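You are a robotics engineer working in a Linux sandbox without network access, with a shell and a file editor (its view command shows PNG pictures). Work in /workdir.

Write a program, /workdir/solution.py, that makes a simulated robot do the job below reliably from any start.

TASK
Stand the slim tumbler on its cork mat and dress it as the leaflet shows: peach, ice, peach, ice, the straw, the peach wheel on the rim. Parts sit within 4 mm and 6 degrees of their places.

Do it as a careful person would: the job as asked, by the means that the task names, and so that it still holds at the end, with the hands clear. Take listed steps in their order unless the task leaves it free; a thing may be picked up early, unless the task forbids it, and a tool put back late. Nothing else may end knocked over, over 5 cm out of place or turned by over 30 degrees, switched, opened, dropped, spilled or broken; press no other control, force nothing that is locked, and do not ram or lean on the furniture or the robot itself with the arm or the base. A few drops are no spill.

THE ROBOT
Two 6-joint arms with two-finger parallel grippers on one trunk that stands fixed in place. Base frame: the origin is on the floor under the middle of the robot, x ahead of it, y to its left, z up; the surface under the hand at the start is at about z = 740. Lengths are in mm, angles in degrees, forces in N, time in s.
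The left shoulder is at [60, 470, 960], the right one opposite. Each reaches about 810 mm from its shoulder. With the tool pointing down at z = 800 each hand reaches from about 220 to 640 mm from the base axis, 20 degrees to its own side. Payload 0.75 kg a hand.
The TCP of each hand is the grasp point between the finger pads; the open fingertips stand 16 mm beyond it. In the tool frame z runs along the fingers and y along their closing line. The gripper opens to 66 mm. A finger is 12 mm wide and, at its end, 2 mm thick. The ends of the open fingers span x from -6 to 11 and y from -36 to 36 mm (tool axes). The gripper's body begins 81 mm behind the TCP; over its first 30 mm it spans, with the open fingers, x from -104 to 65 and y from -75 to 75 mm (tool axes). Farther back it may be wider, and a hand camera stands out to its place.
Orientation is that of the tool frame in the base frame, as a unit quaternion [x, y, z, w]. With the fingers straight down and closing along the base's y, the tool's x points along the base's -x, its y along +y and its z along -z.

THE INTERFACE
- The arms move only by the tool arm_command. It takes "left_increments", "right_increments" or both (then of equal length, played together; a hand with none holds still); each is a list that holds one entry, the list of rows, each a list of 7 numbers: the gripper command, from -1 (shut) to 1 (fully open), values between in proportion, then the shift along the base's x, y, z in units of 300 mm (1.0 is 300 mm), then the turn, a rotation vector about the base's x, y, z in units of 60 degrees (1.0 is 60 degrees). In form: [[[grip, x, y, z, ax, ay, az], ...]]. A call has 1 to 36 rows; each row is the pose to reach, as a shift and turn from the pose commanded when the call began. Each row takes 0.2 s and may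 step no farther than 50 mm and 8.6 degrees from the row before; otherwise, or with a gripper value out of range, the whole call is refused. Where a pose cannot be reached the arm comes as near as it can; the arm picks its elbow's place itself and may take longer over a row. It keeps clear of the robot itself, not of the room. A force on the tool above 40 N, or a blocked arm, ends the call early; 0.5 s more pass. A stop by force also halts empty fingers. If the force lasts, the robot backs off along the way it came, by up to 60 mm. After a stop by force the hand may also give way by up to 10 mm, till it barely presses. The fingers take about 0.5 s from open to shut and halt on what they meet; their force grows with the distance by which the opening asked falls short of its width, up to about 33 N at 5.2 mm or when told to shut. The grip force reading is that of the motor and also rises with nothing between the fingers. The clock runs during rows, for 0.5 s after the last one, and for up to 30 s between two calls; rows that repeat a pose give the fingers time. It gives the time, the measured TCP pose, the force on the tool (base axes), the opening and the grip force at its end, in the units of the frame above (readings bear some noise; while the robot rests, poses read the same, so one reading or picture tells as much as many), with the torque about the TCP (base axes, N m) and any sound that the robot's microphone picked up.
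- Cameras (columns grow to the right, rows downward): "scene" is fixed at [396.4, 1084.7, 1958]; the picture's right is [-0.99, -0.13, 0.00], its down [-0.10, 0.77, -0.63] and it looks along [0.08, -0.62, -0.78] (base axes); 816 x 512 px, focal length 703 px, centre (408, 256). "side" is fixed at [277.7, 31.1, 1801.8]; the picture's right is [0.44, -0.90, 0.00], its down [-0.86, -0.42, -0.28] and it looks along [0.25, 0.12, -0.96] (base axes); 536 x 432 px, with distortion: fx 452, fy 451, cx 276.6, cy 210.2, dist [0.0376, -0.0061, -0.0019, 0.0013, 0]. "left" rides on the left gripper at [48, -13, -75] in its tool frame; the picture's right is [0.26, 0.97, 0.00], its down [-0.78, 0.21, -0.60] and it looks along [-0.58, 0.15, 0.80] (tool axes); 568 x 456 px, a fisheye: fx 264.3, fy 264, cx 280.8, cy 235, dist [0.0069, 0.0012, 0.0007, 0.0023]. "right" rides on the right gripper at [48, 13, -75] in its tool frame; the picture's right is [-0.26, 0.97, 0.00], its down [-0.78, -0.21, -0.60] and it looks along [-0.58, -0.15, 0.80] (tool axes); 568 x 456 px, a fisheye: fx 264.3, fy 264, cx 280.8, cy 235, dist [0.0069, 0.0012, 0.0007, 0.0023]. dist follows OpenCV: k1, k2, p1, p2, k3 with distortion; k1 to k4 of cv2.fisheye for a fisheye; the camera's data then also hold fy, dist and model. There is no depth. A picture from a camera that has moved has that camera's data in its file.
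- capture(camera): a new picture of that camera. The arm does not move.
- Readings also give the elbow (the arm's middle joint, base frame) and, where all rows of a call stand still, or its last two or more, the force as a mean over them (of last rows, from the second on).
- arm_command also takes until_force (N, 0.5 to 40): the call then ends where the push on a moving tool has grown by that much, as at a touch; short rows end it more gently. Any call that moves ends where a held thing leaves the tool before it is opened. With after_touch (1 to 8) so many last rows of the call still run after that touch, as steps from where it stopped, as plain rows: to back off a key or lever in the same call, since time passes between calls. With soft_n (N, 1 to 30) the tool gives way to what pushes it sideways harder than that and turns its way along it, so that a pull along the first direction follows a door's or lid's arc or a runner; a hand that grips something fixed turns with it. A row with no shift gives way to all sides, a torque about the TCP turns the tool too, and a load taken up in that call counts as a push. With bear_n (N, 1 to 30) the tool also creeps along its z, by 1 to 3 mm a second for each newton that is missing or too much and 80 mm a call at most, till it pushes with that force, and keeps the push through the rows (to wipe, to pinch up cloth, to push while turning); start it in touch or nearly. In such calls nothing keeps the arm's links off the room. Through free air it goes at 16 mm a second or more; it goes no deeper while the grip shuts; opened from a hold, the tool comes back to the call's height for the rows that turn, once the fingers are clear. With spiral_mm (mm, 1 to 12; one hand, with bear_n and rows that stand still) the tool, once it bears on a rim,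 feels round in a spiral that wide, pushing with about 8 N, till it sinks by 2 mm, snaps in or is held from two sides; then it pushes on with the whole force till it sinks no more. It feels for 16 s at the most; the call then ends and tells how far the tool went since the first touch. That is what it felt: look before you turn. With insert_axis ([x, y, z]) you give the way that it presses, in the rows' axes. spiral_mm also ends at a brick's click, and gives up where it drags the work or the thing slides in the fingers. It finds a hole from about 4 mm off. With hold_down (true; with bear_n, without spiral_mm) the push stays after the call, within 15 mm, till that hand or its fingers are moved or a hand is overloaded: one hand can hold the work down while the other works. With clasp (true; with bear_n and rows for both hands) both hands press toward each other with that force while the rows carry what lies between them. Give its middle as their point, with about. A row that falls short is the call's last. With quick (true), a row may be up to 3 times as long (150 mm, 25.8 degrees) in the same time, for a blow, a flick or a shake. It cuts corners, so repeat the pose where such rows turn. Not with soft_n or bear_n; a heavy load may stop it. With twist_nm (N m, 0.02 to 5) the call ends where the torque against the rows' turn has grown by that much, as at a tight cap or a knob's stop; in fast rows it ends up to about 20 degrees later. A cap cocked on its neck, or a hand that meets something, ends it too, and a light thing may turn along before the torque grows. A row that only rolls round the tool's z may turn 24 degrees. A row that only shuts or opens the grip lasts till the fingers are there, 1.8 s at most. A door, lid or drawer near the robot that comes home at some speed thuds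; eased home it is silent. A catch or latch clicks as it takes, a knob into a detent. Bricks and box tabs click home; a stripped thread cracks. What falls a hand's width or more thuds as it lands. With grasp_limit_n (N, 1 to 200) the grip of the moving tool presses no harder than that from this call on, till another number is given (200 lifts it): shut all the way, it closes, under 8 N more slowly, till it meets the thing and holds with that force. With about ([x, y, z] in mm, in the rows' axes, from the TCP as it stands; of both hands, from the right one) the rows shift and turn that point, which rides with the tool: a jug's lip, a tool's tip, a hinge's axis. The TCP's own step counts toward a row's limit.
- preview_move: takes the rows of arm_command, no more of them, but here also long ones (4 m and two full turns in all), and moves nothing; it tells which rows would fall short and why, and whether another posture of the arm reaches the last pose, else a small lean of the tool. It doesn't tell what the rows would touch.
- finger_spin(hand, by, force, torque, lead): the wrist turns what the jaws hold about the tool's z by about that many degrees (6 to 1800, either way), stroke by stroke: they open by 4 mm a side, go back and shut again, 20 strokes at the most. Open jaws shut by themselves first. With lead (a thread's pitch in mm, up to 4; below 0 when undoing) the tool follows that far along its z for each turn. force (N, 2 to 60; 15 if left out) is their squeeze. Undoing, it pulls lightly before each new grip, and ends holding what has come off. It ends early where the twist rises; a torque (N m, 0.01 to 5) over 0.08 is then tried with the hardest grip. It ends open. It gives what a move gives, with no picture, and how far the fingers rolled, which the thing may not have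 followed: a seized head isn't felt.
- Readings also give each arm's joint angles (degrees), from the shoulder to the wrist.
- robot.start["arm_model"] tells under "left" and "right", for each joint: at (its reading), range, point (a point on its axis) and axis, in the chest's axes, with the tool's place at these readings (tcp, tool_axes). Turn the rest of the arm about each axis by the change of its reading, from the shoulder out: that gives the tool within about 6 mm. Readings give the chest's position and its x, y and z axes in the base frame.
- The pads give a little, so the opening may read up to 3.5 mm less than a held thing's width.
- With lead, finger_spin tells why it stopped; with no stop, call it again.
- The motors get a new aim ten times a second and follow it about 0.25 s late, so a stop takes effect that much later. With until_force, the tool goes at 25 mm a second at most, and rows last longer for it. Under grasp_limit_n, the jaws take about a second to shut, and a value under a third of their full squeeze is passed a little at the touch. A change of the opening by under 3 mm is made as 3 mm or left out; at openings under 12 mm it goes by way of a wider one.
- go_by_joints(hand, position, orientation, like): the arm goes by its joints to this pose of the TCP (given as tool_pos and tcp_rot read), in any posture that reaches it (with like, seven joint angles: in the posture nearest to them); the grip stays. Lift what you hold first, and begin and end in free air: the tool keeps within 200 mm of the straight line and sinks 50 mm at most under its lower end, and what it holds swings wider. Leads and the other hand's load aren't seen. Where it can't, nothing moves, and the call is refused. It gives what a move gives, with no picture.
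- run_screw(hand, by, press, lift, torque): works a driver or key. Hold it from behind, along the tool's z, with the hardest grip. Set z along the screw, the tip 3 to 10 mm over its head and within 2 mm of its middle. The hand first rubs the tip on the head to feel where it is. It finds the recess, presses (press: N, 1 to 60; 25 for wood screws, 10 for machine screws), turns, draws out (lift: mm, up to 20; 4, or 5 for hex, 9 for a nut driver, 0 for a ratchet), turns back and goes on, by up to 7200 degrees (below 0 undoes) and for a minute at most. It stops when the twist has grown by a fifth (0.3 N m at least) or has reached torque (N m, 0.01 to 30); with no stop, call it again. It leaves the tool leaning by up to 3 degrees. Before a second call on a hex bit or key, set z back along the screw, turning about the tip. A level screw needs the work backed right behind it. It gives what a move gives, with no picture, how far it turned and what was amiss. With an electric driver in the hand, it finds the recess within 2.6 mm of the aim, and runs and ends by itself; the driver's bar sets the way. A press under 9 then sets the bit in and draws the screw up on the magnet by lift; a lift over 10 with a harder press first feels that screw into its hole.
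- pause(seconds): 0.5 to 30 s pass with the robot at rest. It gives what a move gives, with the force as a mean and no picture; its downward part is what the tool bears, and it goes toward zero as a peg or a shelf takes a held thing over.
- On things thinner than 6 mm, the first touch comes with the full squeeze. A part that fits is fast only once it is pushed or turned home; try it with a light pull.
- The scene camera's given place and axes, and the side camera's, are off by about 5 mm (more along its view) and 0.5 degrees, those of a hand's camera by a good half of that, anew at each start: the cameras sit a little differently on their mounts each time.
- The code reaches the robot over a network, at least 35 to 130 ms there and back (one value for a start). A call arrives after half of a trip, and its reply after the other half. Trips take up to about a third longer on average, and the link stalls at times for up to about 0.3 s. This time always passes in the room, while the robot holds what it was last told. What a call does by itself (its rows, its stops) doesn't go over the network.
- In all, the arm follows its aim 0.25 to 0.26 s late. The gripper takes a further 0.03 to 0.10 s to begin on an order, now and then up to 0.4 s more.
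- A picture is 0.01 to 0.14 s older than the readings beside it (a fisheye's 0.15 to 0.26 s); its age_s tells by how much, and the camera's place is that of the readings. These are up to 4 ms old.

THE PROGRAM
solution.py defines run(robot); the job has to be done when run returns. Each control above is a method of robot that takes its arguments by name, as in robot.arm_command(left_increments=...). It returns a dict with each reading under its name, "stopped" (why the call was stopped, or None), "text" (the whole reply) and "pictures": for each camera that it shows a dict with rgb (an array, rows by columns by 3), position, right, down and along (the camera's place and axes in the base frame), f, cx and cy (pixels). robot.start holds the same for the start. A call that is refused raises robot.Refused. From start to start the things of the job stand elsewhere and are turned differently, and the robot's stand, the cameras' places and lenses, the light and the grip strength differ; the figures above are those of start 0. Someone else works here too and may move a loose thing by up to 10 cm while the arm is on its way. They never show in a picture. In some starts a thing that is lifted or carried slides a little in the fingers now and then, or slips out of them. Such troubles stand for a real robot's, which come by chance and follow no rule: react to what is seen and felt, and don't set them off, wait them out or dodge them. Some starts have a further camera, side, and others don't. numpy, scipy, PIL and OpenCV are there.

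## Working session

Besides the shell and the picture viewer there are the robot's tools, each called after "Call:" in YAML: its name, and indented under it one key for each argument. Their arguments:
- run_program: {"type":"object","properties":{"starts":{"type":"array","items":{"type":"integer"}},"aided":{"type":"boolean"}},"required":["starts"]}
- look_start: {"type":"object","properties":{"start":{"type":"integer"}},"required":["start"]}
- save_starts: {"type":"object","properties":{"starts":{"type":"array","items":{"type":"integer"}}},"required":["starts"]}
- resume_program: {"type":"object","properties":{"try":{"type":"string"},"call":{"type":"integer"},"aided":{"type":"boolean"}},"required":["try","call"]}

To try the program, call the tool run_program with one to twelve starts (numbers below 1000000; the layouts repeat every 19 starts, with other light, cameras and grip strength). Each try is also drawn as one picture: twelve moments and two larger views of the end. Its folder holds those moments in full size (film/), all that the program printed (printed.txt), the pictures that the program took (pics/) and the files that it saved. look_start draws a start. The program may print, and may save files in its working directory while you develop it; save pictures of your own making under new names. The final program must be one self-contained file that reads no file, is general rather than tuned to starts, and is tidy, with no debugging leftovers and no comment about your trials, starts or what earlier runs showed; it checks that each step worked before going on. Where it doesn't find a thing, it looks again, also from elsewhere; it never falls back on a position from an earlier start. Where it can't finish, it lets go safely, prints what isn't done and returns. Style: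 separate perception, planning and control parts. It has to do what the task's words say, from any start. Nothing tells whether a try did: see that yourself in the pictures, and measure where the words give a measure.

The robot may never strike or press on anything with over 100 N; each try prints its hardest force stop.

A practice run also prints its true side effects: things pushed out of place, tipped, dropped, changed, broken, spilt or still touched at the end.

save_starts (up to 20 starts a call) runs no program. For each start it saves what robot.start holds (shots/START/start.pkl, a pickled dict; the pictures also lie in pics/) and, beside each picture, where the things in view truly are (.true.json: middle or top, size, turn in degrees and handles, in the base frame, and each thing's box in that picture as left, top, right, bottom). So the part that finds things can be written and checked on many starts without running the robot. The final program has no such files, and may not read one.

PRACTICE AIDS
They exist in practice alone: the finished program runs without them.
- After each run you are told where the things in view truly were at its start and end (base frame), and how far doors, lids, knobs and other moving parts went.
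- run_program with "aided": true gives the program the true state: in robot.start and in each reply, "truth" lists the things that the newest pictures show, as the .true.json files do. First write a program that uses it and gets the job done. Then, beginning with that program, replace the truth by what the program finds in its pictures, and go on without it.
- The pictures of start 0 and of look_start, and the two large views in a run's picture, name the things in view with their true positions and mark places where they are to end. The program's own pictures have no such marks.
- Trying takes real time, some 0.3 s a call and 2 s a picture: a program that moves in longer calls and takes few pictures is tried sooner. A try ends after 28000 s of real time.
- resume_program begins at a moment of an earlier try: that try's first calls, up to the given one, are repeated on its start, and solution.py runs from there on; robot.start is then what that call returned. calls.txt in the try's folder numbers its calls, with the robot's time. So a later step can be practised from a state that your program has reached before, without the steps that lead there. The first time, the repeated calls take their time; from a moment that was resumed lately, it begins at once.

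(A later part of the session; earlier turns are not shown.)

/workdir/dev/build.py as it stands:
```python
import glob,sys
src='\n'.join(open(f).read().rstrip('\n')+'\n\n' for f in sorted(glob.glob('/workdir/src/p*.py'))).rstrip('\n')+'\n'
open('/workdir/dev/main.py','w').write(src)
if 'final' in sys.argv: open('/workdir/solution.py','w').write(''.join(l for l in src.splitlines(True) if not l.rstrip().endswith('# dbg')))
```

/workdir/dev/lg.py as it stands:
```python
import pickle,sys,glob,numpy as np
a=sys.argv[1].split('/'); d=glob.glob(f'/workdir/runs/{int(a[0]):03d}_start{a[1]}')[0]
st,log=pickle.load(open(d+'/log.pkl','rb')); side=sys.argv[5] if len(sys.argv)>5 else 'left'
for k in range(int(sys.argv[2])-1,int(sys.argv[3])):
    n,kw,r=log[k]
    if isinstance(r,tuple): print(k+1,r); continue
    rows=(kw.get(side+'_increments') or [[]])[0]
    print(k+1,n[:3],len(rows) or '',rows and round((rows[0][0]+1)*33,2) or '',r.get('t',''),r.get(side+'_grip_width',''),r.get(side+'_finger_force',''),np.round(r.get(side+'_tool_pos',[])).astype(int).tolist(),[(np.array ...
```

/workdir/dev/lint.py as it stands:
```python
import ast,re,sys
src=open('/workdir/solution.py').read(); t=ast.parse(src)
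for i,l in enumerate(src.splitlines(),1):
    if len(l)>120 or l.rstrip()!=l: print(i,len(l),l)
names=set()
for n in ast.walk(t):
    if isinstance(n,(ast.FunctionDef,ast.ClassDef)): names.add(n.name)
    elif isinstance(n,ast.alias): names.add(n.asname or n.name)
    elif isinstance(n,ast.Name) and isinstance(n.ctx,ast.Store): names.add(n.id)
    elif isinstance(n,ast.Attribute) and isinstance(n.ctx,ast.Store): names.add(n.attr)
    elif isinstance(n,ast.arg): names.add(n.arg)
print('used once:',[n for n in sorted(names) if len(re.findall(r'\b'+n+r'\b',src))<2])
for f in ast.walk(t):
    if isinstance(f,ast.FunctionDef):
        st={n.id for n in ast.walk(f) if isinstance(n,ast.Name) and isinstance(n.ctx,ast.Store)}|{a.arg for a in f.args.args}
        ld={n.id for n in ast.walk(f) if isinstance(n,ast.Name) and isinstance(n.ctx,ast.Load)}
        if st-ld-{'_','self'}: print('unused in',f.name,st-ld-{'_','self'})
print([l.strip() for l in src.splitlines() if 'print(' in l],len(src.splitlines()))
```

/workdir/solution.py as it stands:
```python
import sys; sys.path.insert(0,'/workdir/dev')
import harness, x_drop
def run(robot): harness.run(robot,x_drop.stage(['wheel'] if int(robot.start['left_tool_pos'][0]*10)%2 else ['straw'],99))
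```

Call:
run_program:
  starts: [7,8,10,11,15]
  aided: true

```text
start 7: the program ran to its end; ended at 648 s after 479 calls; force stops 0; side effects: none; picture: runs/095_start7/film.png
truly, at the start (base frame, mm): rimmed cork mat middle [543.0, 218.0, 745.0], turned -120.0 degrees; slim sugared tumbler middle [612.0, 392.0, 820.0], turned -141.0 degrees; peach piece middle [388.0, 139.0, 764.0], turned -111.0 degrees; ice block middle [515.0, 537.0, 760.0], turned -92.0 degrees; peach piece middle [405.0, 74.0, 764.0], turned -131.0 degrees; ice block middle [504.0, 479.0, 760.0], turned -106.0 degrees; peach wheel middle [351.0, 37.0, 786.0], turned -123.0 degrees; striped straw middle [469.0, -64.0, 841.0], turned -137.0 degrees; garnish board middle [378.0, 79.0, 761.0], turned -123.0 degrees; wooden straw stand middle [469.0, -61.0, 765.0], turned -137.0 degrees; steel ice pan middle [512.0, 509.0, 746.0], turned -100.0 degrees
truly, at the end (base frame, mm): rimmed cork mat middle [543.0, 218.0, 745.0], turned -120.0 degrees; slim sugared tumbler middle [544.0, 218.0, 825.0], turned -162.0 degrees; peach piece middle [542.0, 211.0, 832.0], turned -5.0 degrees; ice block middle [542.0, 212.0, 863.0], turned -113.0 degrees; peach piece middle [547.0, 217.0, 773.0], turned -52.0 degrees; ice block middle [545.0, 226.0, 803.0], turned 164.0 degrees; peach wheel middle [351.0, 37.0, 786.0], turned -123.0 degrees; striped straw middle [464.0, 176.0, 743.0], turned 13.0 degrees; steel ice pan middle [512.0, 509.0, 746.0], turned -100.0 degrees; peach cube middle [349.0, -548.0, 753.0], turned -105.0 degrees; cocktail cherry middle [396.0, -561.0, 753.0], turned -78.0 degrees; square fruit dish middle [366.0, -579.0, 746.0], turned -105.0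 degrees; peach cube middle [384.0, -609.0, 753.0], turned -87.0 degrees; wooden straw stand middle [469.0, -62.0, 765.0], turned -137.0 degrees
[45] Trying again, as the glass is not in the middle of its mat.
  STOP stopped in row 4 (left hand): the held thing left the tool; the commanded pose is now the measured one
[265] Trying again, as the left arm was stopped: stopped in row 4 (left hand): the held thing left the tool; the commanded pose is now the measured one.
[366] Trying again, as the straw is not to be found.
[385] Trying again, as the straw is not to be found.
[403] Trying again, as the straw is not to be found.
[421] Trying again, as the straw is not to be found.
[439] Trying again, as the straw is not to be found.
[457] Trying again, as the straw is not to be found.
[475] Trying again, as the straw is not to be found.
[475] Not done: the straw, the wheel, the last look
calls 479 pics 146 cpu 31

start 8: the program ran to its end; ended at 560 s after 405 calls; force stops 0; side effects: none; picture: runs/095_start8/film.png
truly, at the start (base frame, mm): rimmed cork mat middle [598.0, 261.0, 745.0], turned -119.0 degrees; slim sugared tumbler middle [560.0, 421.0, 820.0], turned -118.0 degrees; peach piece middle [488.0, 102.0, 764.0], turned -122.0 degrees; ice block middle [691.0, 567.0, 760.0], turned -117.0 degrees; peach piece middle [492.0, 35.0, 764.0], turned -142.0 degrees; ice block middle [657.0, 519.0, 760.0], turned -131.0 degrees; peach wheel middle [432.0, 10.0, 786.0], turned -134.0 degrees; striped straw middle [484.0, -100.0, 841.0], turned -116.0 degrees; wooden straw stand middle [482.0, -97.0, 765.0], turned -116.0 degrees; garnish board middle [467.0, 46.0, 761.0], turned -134.0 degrees
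truly, at the end (base frame, mm): rimmed cork mat middle [598.0, 261.0, 745.0], turned -119.0 degrees; slim sugared tumbler middle [598.0, 260.0, 825.0], turned -134.0 degrees; peach piece middle [601.0, 268.0, 831.0], turned -105.0 degrees; ice block middle [598.0, 255.0, 803.0], turned 134.0 degrees; peach piece middle [600.0, 255.0, 773.0], turned -160.0 degrees; ice block middle [596.0, 265.0, 862.0], turned -106.0 degrees; peach wheel middle [432.0, 10.0, 786.0], turned -134.0 degrees; striped straw middle [470.0, 142.0, 752.0], turned 32.0 degrees; peach cube middle [349.0, -549.0, 753.0], turned -105.0 degrees; cocktail cherry middle [396.0, -561.0, 753.0], turned -78.0 degrees; wooden straw stand middle [482.0, -97.0, 765.0], turned -115.0 degrees; square fruit dish middle [366.0, -579.0, 746.0], turned -105.0 degrees; peach cube middle [383.0, -609.0, 753.0], turned -87.0 degrees; steel ice pan middle [677.0, 543.0, 746.0], turned -125.0 degrees
[292] Trying again, as the straw is not to be found.
[311] Trying again, as the straw is not to be found.
[329] Trying again, as the straw is not to be found.
[347] Trying again, as the straw is not to be found.
[365] Trying again, as the straw is not to be found.
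[383] Trying again, as the straw is not to be found.
[401] Trying again, as the straw is not to be found.
[401] Not done: the straw, the wheel, the last look
calls 405 pics 136 cpu 30

start 10: the program ran to its end; ended at 815 s after 539 calls; force stops 0; side effects: none; picture: runs/095_start10/film.png
truly, at the start (base frame, mm): rimmed cork mat middle [575.0, 218.0, 745.0], turned -111.0 degrees; slim sugared tumbler middle [532.0, 345.0, 820.0], turned -105.0 degrees; peach piece middle [401.0, 129.0, 764.0], turned -113.0 degrees; ice block middle [593.0, 538.0, 760.0], turned -76.0 degrees; peach piece middle [417.0, 63.0, 764.0], turned -133.0 degrees; ice block middle [598.0, 479.0, 760.0], turned -90.0 degrees; peach wheel middle [362.0, 28.0, 786.0], turned -125.0 degrees; striped straw middle [542.0, -103.0, 841.0], turned -85.0 degrees; garnish board middle [391.0, 69.0, 761.0], turned -125.0 degrees; wooden straw stand middle [539.0, -102.0, 765.0], turned -85.0 degrees; steel ice pan middle [598.0, 511.0, 746.0], turned -84.0 degrees
truly, at the end (base frame, mm): rimmed cork mat middle [575.0, 218.0, 745.0], turned -111.0 degrees; slim sugared tumbler middle [575.0, 219.0, 825.0], turned -116.0 degrees; ice block middle [570.0, 221.0, 863.0], turned -117.0 degrees; peach wheel middle [520.0, 143.0, 745.0], turned -15.0 degrees; striped straw middle [593.0, 213.0, 854.0], turned 11.0 degrees; steel ice pan middle [598.0, 511.0, 746.0], turned -84.0 degrees; peach cube middle [349.0, -549.0, 753.0], turned -105.0 degrees; cocktail cherry middle [396.0, -561.0, 753.0], turned -78.0 degrees; square fruit dish middle [366.0, -579.0, 746.0], turned -105.0 degrees; wooden straw stand middle [540.0, -102.0, 765.0], turned -85.0 degrees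; peach cube middle [383.0, -609.0, 753.0], turned -87.0 degrees
[366] Trying again, as the wheel is not where it was.
[386] Trying again, as the wheel is not where it was.
[416] Trying again, as the wheel is not where it was.
[430] Trying again, as the wheel is not where it was.
[485] Trying again, as the wheel is not where it was.
[505] Trying again, as the wheel is not where it was.
[535] Trying again, as the wheel is not where it was.
[535] Not done: the wheel, the last look
calls 539 pics 176 cpu 54

start 11: the program ran to its end; ended at 498 s after 388 calls; force stops 0; side effects: none; picture: runs/095_start11/film.png
truly, at the start (base frame, mm): rimmed cork mat middle [547.0, 252.0, 745.0], turned -104.0 degrees; slim sugared tumbler middle [663.0, 375.0, 820.0], turned -128.0 degrees; peach piece middle [472.0, 116.0, 764.0], turned -128.0 degrees; ice block middle [604.0, 519.0, 760.0], turned -92.0 degrees; peach piece middle [470.0, 49.0, 764.0], turned -148.0 degrees; ice block middle [593.0, 461.0, 760.0], turned -106.0 degrees; peach wheel middle [408.0, 29.0, 786.0], turned -140.0 degrees; striped straw middle [555.0, -102.0, 841.0], turned -113.0 degrees; garnish board middle [446.0, 62.0, 761.0], turned -140.0 degrees; wooden straw stand middle [553.0, -100.0, 765.0], turned -113.0 degrees; steel ice pan middle [601.0, 491.0, 746.0], turned -100.0 degrees
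truly, at the end (base frame, mm): rimmed cork mat middle [547.0, 252.0, 745.0], turned -104.0 degrees; slim sugared tumbler middle [549.0, 251.0, 825.0], turned -143.0 degrees; peach piece middle [543.0, 254.0, 830.0], turned -113.0 degrees; ice block middle [543.0, 252.0, 861.0], turned -103.0 degrees; peach piece middle [555.0, 253.0, 773.0], turned -74.0 degrees; ice block middle [555.0, 251.0, 802.0], turned -15.0 degrees; peach wheel middle [799.0, 318.0, 765.0], turned -138.0 degrees; striped straw middle [551.0, 272.0, 854.0], turned -73.0 degrees; peach cube middle [349.0, -549.0, 753.0], turned -105.0 degrees; steel ice pan middle [601.0, 491.0, 746.0], turned -100.0 degrees; cocktail cherry middle [396.0, -561.0, 753.0], turned -78.0 degrees; square fruit dish middle [366.0, -579.0, 746.0], turned -105.0 degrees; peach cube middle [383.0, -609.0, 753.0], turned -87.0 degrees; wooden straw stand middle [552.0, -99.0, 765.0], turned -113.0 degrees
[384] Trying again, as no pose is in reach and clear.
[384] Trying again, as no pose is in reach and clear.
[384] Trying again, as no pose is in reach and clear.
[384] Trying again, as no pose is in reach and clear.
[384] Trying again, as no pose is in reach and clear.
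[384] Trying again, as no pose is in reach and clear.
[384] Trying again, as no pose is in reach and clear.
[384] Not done: the wheel, the last look
calls 388 pics 109 cpu 31

start 15: the program ran to its end; ended at 585 s after 393 calls; force stops 0; side effects: none; picture: runs/095_start15/film.png
truly, at the start (base frame, mm): rimmed cork mat middle [584.0, 267.0, 745.0], turned -120.0 degrees; slim sugared tumbler middle [531.0, 385.0, 820.0], turned -138.0 degrees; peach piece middle [423.0, 118.0, 764.0], turned -90.0 degrees; ice block middle [657.0, 535.0, 760.0], turned -133.0 degrees; peach piece middle [462.0, 63.0, 764.0], turned -110.0 degrees; ice block middle [610.0, 499.0, 760.0], turned -147.0 degrees; peach wheel middle [425.0, 10.0, 786.0], turned -102.0 degrees; striped straw middle [475.0, -151.0, 841.0], turned -138.0 degrees; garnish board middle [435.0, 59.0, 761.0], turned -102.0 degrees; wooden straw stand middle [474.0, -148.0, 765.0], turned -138.0 degrees
truly, at the end (base frame, mm): rimmed cork mat middle [584.0, 267.0, 745.0], turned -120.0 degrees; slim sugared tumbler middle [584.0, 268.0, 825.0], turned -148.0 degrees; peach piece middle [583.0, 263.0, 834.0], turned -101.0 degrees; ice block middle [591.0, 268.0, 864.0], turned 159.0 degrees; peach piece middle [587.0, 268.0, 773.0], turned -17.0 degrees; ice block middle [579.0, 268.0, 804.0], turned 171.0 degrees; peach wheel middle [425.0, 10.0, 786.0], turned -102.0 degrees; striped straw middle [500.0, 273.0, 743.0], turned 13.0 degrees; wooden straw stand middle [474.0, -148.0, 765.0], turned -138.0 degrees; peach cube middle [349.0, -549.0, 753.0], turned -105.0 degrees; cocktail cherry middle [396.0, -561.0, 753.0], turned -78.0 degrees; square fruit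 dish middle [366.0, -579.0, 746.0], turned -105.0 degrees; steel ice pan middle [636.0, 516.0, 746.0], turned -141.0 degrees; peach cube middle [383.0, -609.0, 753.0], turned -87.0 degrees
[265] Trying again, as the straw is not to be found.
[286] Trying again, as the straw is not to be found.
[319] Trying again, as the straw does not show in the glass.
[340] Trying again, as the straw is not to be found.
[361] Trying again, as the straw is not to be found.
[382] Trying again, as the straw is not to be found.
[388] Trying again, as the straw does not show in the glass.
[388] Not done: the straw, the wheel, the last look
calls 393 pics 135 cpu 42
```

```bash
cd /workdir; grep -n -E "dropped|took|Trying|load|straw in" runs/095_start7/dbg.txt | sed -n 5,30p | cut -c1-140; cd dev; python lg.py 95/7 255 272 straw | cut -c1-150; echo; grep -E "dropped|took|Trying|load|straw in|lean" ../runs/095_start15/dbg.txt | tail -32 | cut -c1-140
```

```text
8:[158] took ice 1 off [0.2 1.1 0.6] width 30.4
10:[212] took peach 2 off [ 0.9 -0.1  0. ] width 26.7
12:[250] took ice 2 off [ 0.5 -1.   0.9] width 31.5
13:[265] Trying again, as the left arm was stopped: stopped in row 4 (left hand): the held thing left the tool; the commanded pose is now th
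23:[304] took straw off [ 0.4  0.5 -0.2] width 5.7
24:[306] load straw 0.28
25:[308] load straw 0.29
26:[310] load straw 0.29
27:[312] load straw 0.29
28:[314] load straw 0.29
39:[337] took straw off [-0.  -0.6 -0.9] width 5.7
40:[338] load straw 0.32
42:[342] load straw 0.32
43:[345] dropped straw [ 501.3  144.5 1110.3]
44:[345] Trying again, as staged.
45:[366] Trying again, as the straw is not to be found.
46:[385] Trying again, as the straw is not to be found.
47:[403] Trying again, as the straw is not to be found.
48:[421] Trying again, as the straw is not to be found.
49:[439] Trying again, as the straw is not to be found.
50:[457] Trying again, as the straw is not to be found.
51:[475] Trying again, as the straw is not to be found.
255 arm 5  307.1 31.3 9.8 [546, 218, 947] [([469, -64, 841], 2), ([469, -61, 765], 0)]  
256 arm 2  308.1 31.3 9.7 [546, 217, 945] [([469, -64, 841], 2), ([469, -61, 765], 0)]  
257 arm 2  309.1 31.3 9.8 [546, 216, 950] [([469, -64, 841], 2), ([469, -61, 765], 0)]  
258 arm 2  310.1 31.3 9.9 [544, 217, 944] [([469, -64, 841], 2), ([469, -61, 765], 0)]  
259 arm 2  311.2 31.3 9.5 [545, 216, 947] [([469, -64, 841], 2), ([469, -61, 765], 0)]  
260 cap      [] [([469, -64, 841], 2), ([469, -61, 765], 0)]  
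261 arm 3  312.6 31.3 9.4 [545, 215, 947] [([469, -64, 841], 2), ([469, -61, 765], 0)]  
262 arm 2  313.6 31.3 9.5 [543, 218, 944] [([469, -64, 841], 2), ([469, -61, 765], 0)]  
263 arm 2  314.6 31.3 10.0 [544, 217, 945] [([469, -64, 841], 2), ([469, -61, 765], 0)]  
264 cap      [] [([469, -64, 841], 2), ([469, -61, 765], 0)]  
265 arm 4  316.6 13.2 0.1 [543, 216, 930] [([469, -64, 841], 2), ([469, -61, 765], 0)] stopped in row 4 (left hand): the held thing left the tool;  
266 cap      [] [([469, -64, 841], 2), ([469, -61, 765], 0)]  
267 arm 2 23.2 318.0 23.5 0.1 [543, 216, 930] [([469, -64, 841], 2), ([469, -61, 765], 0)]  
268 arm 21 66.0 322.8 65.5 0.0 [572, 254, 956] [([469, -64, 841], 2), ([469, -61, 765], 0)]  
269 cap      [] [([469, -64, 841], 2), ([469, -61, 765], 0)]  
270 arm 17 66.0 327.1 65.5 0.0 [404, 476, 1025] [([469, -64, 841], 2), ([469, -61, 765], 0)]  
271 arm   330.9 65.5 0.1 [403, 476, 1025] [([469, -64, 841], 2), ([469, -61, 765], 0)]  
272 cap      [] [([469, -64, 841], 2), ([469, -61, 765], 0)]  

[206] took straw off [ 0.  -0.5  0. ] width 5.8
[207] load straw 0.29
[209] load straw 0.29
[211] load straw 0.29
[213] load straw 0.3
[215] load straw 0.3
[234] took straw off [ 0.1 -0.5  0.7] width 5.6
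[235] load straw 0.31
[239] load straw 0.31
[242] dropped straw [ 549.4  236.9 1117.8]
[242] Trying again, as staged.
[246] straw in glass 0.07 9.7 [-18.3  -7.2 -52.4]
[265] Trying again, as the straw is not to be found.
[267] straw in glass 0.08 9.4 [-12.3   1.1 -52.3]
[286] Trying again, as the straw is not to be found.
[288] straw in glass 0.1 10.0 [-13.5  -1.1 -52.4]
[290] lean 10.0 0.05
[292] straw in glass 0.1 12.0 [-14.4  -6.4 -53.1]
[294] lean 12.0 0.26
[313] took straw off [-0.5 -0.1  0.7] width 4.6
[319] straw in glass 0.07 10.7 [-16.7  -8.5 -52.7]
[319] Trying again, as the straw does not show in the glass.
[321] straw in glass 0.07 9.5 [-14.5  -5.  -52.3]
[340] Trying again, as the straw is not to be found.
[342] straw in glass 0.06 9.8 [-12.9  -3.7 -52.4]
[361] Trying again, as the straw is not to be found.
[363] straw in glass 0.06 10.7 [-12.5  -2.  -52.6]
[382] Trying again, as the straw is not to be found.
[384] straw in glass 0.1 9.9 [-14.7  -7.5 -52.4]
[386] lean 12.5 0.0
[388] straw in glass 0.08 8.3 [-17.7  -7.4 -52. ]
[388] Trying again, as the straw does not show in the glass.
```

```bash
cd /workdir; grep -h "straw in glass" runs/06[5-9]*/dbg.txt runs/0[78]*/dbg.txt runs/095_start1[01]/dbg.txt | awk '{print $5}' | sort -n | uniq -c | awk '{printf "%s(%s) ",$2,$1}'; echo; grep -h "\] lean" runs/06[5-9]*/dbg.txt runs/0[78]*/dbg.txt runs/095_start1[01]/dbg.txt | awk '{print int($4*10)/10}' | sort -n | uniq -c | awk '{printf "%s(%s) ",$2,$1}'; echo; grep -H -E "straw in glass 0\.(0|1[0-4]|1 )" runs/0[5-8]*/dbg.txt | cut -c1-100 | tail -20
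```

```text
0.1(1) 0.11(1) 0.12(2) 0.13(1) 0.14(4) 0.15(3) 0.16(5) 0.17(3) 0.18(8) 0.19(6) 0.2(4) 0.21(9) 0.22(11) 0.23(24) 0.24(15) 0.25(18) 0.26(7) 0.27(3) 
0(1) 0.3(16) 0.4(40) 0.5(38) 0.6(24) 0.7(6) 
runs/053_start5/dbg.txt:[320] straw in glass 0.06 2.2 [ 21.5  -1.1 -51.1]
runs/053_start5/dbg.txt:[322] straw in glass 0.09 2.2 [ 21.5  -1.1 -51.1]
runs/053_start6/dbg.txt:[347] straw in glass 0.08 0.9 [ -9.3 -21.  -51. ]
runs/058_start14/dbg.txt:[412] straw in glass 0.12 0.9 [ -4.7 -22.5 -51. ]
runs/059_start18/dbg.txt:[331] straw in glass 0.11 5.3 [  0.8 -22.1 -51.4]
runs/059_start18/dbg.txt:[455] straw in glass 0.12 1.2 [  7.5 -20.3 -51. ]
runs/061_start20/dbg.txt:[486] straw in glass 0.14 1.7 [ -5.3 -21.  -51. ]
runs/061_start33/dbg.txt:[374] straw in glass 0.13 1.2 [  0.1 -21.7 -51. ]
runs/061_start33/dbg.txt:[379] straw in glass 0.13 1.7 [ -0.1 -21.6 -51. ]
runs/061_start33/dbg.txt:[449] straw in glass 0.11 1.7 [  1.4 -21.6 -51. ]
runs/061_start33/dbg.txt:[516] straw in glass 0.12 0.5 [  5.9 -19.8 -51. ]
runs/065_start36/dbg.txt:[443] straw in glass 0.12 1.6 [ -1.  -20.4 -51. ]
runs/065_start36/dbg.txt:[447] straw in glass 0.11 2.1 [ -1.4 -20.3 -51.1]
runs/069_start14/dbg.txt:[470] straw in glass 0.12 5.3 [  8.9 -20.2 -51.4]
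runs/069_start14/dbg.txt:[474] straw in glass 0.14 5.3 [  8.2 -20.5 -51.4]
runs/070_start13/dbg.txt:[356] straw in glass 0.13 1.2 [ -1.4 -21.6 -51. ]
runs/070_start13/dbg.txt:[399] straw in glass 0.14 0.9 [ -1.4 -20.6 -51. ]
runs/070_start13/dbg.txt:[573] straw in glass 0.14 1.2 [  0.2 -18.  -51. ]
runs/070_start13/dbg.txt:[616] straw in glass 0.1 2.5 [ -0.2 -20.3 -51.1]
runs/070_start13/dbg.txt:[678] straw in glass 0.14 1.8 [  3.  -20.2 -51. ]
```

```bash
cd /workdir && ls && wc -l src/* && grep -n "def spot_straw_in_glass" -A45 src/p3_eyes*
```

```text
dev
pics
runs
shots
solution.py
src
start0
tmp
   166 src/p1_geometry.py
   691 src/p2_perception.py
   166 src/p3_eyes.py
   202 src/p4_planning.py
   131 src/p5_control.py
   708 src/p6_job.py
  2064 total
108:    def spot_straw_in_glass(self, straw):
109-        """Searches the last picture, which looks down into the glass, for the straw that stands in it."""
110-        rim, wall = self.world.place(self.world.things["glass"]), GLASS_BORE - STRAW_RADIUS
111-        stances = itertools.product((wall, wall - 3), wall - np.arange(0, 9, 2), range(-45, 46, 2))
112-        ends = [(ring(low, -GLASS_DEPTH, 180), np.roll(ring(high, 0, 180), twist, axis=0))
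113-                for low, high, twist in stances]
114-        tips, tops = (rim + np.vstack(points) for points in zip(*ends))
115-        axes = unit(tops - tips)
116-        along = STRAW_LENGTH - np.arange(2, 5 * STRIPE_PITCH, 2.0)
117-        scores = abs(self.picture.stripes(tips, axes, along))
118-        likely = np.argsort(-scores)[:600]
119-        tips, axes = tips[likely], axes[likely]
120-        across = unit(np.cross(axes, self.picture.eye - tips))
121-        best = np.argmax(sum(abs(self.picture.stripes(tips + k * across, axes, along)) for k in (-2.5, 0, 2.5)))
122-        T = pose(tips[best] + STRAW_LENGTH / 2 * axes[best], turn_onto(UP, axes[best]))
123-        print("straw in glass", round(scores.max(), 2), round(angle_between(axes[best], UP), 1), T[:3, 3] - rim)  # dbg
124-        if scores.max() < 0.08:
125-            return False
126-        self.world.put(straw, T, [1.2, 1.2, 0.3, 0, 0, 0])
127-        self.world.loosen(straw.span, [0, 0, 0, 1.5, 1.5, 0], T[:3, 3] - tips[best])
128-        self.world.measure(self.picture, straw, search=False)
129-        return True
130-
131-    def shows_load(self, thing):
132-        """Whether the last picture has the held straw or wheel next to the pads."""
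133-        picture, T = self.picture, self.world.where(thing)
134-        if thing.kind is STRAW:
135-            along = placed(inverse(thing.pose), PAD)[2] - 10 - np.arange(STRIPE_PITCH)
136-            print("load", thing.name, round(abs(picture.stripes(T[:3, 3], T[:3, 2], along)), 2))  # dbg
137-            return abs(picture.stripes(T[:3, 3], T[:3, 2], along)) > 0.08
138-        region = picture.region(placed(T, thing.kind.shape), 0) > picture.blind
139-        return region.any() and picture.shown(thing.kind)[region].mean() > 0.3
140-
141-    def track_straw(self, straw):
142-        """Corrects the held straw by its stripes: its lean toward the camera, and its slide in the fingers."""
143-        world, picture = self.world, self.picture
144-        tool, T = world.tool(straw.holder), world.where(straw)
145-        pads = placed(tool, PAD)
146-        gripped = placed(inverse(T), pads)[2]
147-        along = np.arange(STRAW_LENGTH / 2 - 10, 6 - STRAW_LENGTH / 2, -0.5)
148-        points = placed(T, along[:, None] * UP)
149-        sunk = world.inside("glass", points)
150-        clear = (nearest(picture.blind, picture.pixels(points)) == 0) & (abs(along - gripped) > 5) & ~sunk
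151-        if sunk.any():
152-            off = (placed(T, STRAW_TIP) - world.place(world.things["glass"])) * [1, 1, 0]
153-            beyond_wall = max(length(off) - (GLASS_BORE - STRAW_RADIUS), 0)
```

```bash
cd /workdir && grep -n "spot_straw_in_glass" -B25 -A25 src/p6_job.py
```

```text
514-                   for swing in range(-60, 61, 10) for heading in [heading_of(arm.tool) + swing]]
515-        lifted, heading = arm.plan.choose(options, 14, [glass], rise=35)
516-        print("stand", round(side), round(wrapped(heading - side, 180)), round(wrapped(heading - heading_of(arm.tool))))  # dbg
517-        arm.slide(lifted, 6.0)
518-        self.check_load(arm, glass)
519-        goal = upright(heading, 0.5, 4)
520-        for shift in (0, -2 * out, -2 * out - 6 * UP):
521-            arm.slide(shifted(goal, shift), 3.0)
522-            arm.settle(shifted(goal, shift), across=0.5, down=1.5, angle=0.5, tries=4)
523-        self.check_load(arm)
524-        self.release_straw()
525-
526-    def release_straw(self):
527-        arm, straw = self.left, self.straw
528-        arm.open(14)
529-        self.world.lose(straw)
530-        arm.rise(35, 8.0)
531-        arm.open()
532-
533-    def straw_in_glass(self):
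534-        """Looks for the straw in the glass from over the far side. A second look from aside shows all its lean."""
535-        straw = self.straw
536-        self.world.lose(straw)
537-        far = bearing(self.place(self.glass) - straw.last_pose[:3, 3])
538-        self.look_into_glass(20 * direction(far))
539:        if self.eyes.spot_straw_in_glass(straw):
540-            self.look_into_glass(20 * direction(far + 100))
541-            print("lean", round(angle_between(straw.pose[:3, 2], UP), 1), round(straw.fit.support, 2))  # dbg
542-        return straw.pose is not None
543-
544-    def straw_lean(self):
545-        if not self.straw_in_glass():
546-            raise Trouble("the straw does not show in the glass")
547-        return angle_between(self.straw.pose[:3, 2], UP)
548-
549-    def right_straw(self):
550-        """Stands the straw up again till it stays so. The tip is moved in turns toward where it fell."""
551-        arm, straw = self.left, self.straw
552-
553-        def choose():
554-            T = self.where(straw)
555-            heading, top = arm.plan.outward(T[:3, 3]) - bearing(T[:3, 0]), STRAW_LENGTH / 2 - self.STRAW_GRIP.depth
556-            options = [(abs(swing) / 10, T @ hand_at(top * UP, heading + swing, 29)) for swing in (0, -20, 20)]
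557-            return arm.plan.choose(options, 40, [straw], rise=30)
558-
559-        for allowed, height in zip((2.2, 2.2, 2.2, 2.5, 3.5, 4.5, 4.5, 4.5), itertools.cycle((30, 60, 0, 90))):
560-            if self.straw_lean() < allowed:
561-                arm.wait(20)
562-                if self.straw_lean() < allowed:
563-                    return
564-            side = bearing(placed(straw.pose, STRAW_TIP + height * UP) - self.place(self.glass))
```

```bash
cd /workdir && python dev/build.py final && python dev/lint.py; wc -l solution.py; awk 'length>120' solution.py | wc -l; grep -n "dbg\|pickle\|open(" solution.py | grep -v "arm.open\|def open\|self.open\|\.open(" ; cp solution.py dev/final_096.py; mkdir -p dev/bak096 && cp src/*.py dev/bak096/; python -c "import solution; print('ok')"
```

```text
used once: ['__post_init__']
['print("Not done: the straw does not stand upright.")', 'print("Not done: the glass is not in the middle of its mat.")', 'print(f"Trying again, as {trouble}.")', 'print("Not done:", ", ".join(title for title, _ in steps[index:]))'] 2048
2048 solution.py
0
1721:        def in_the_open(swing):
1732:            self.set_down(arm, in_the_open(40))
1735:        self.set_down(arm, in_the_open(18))
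ok
```

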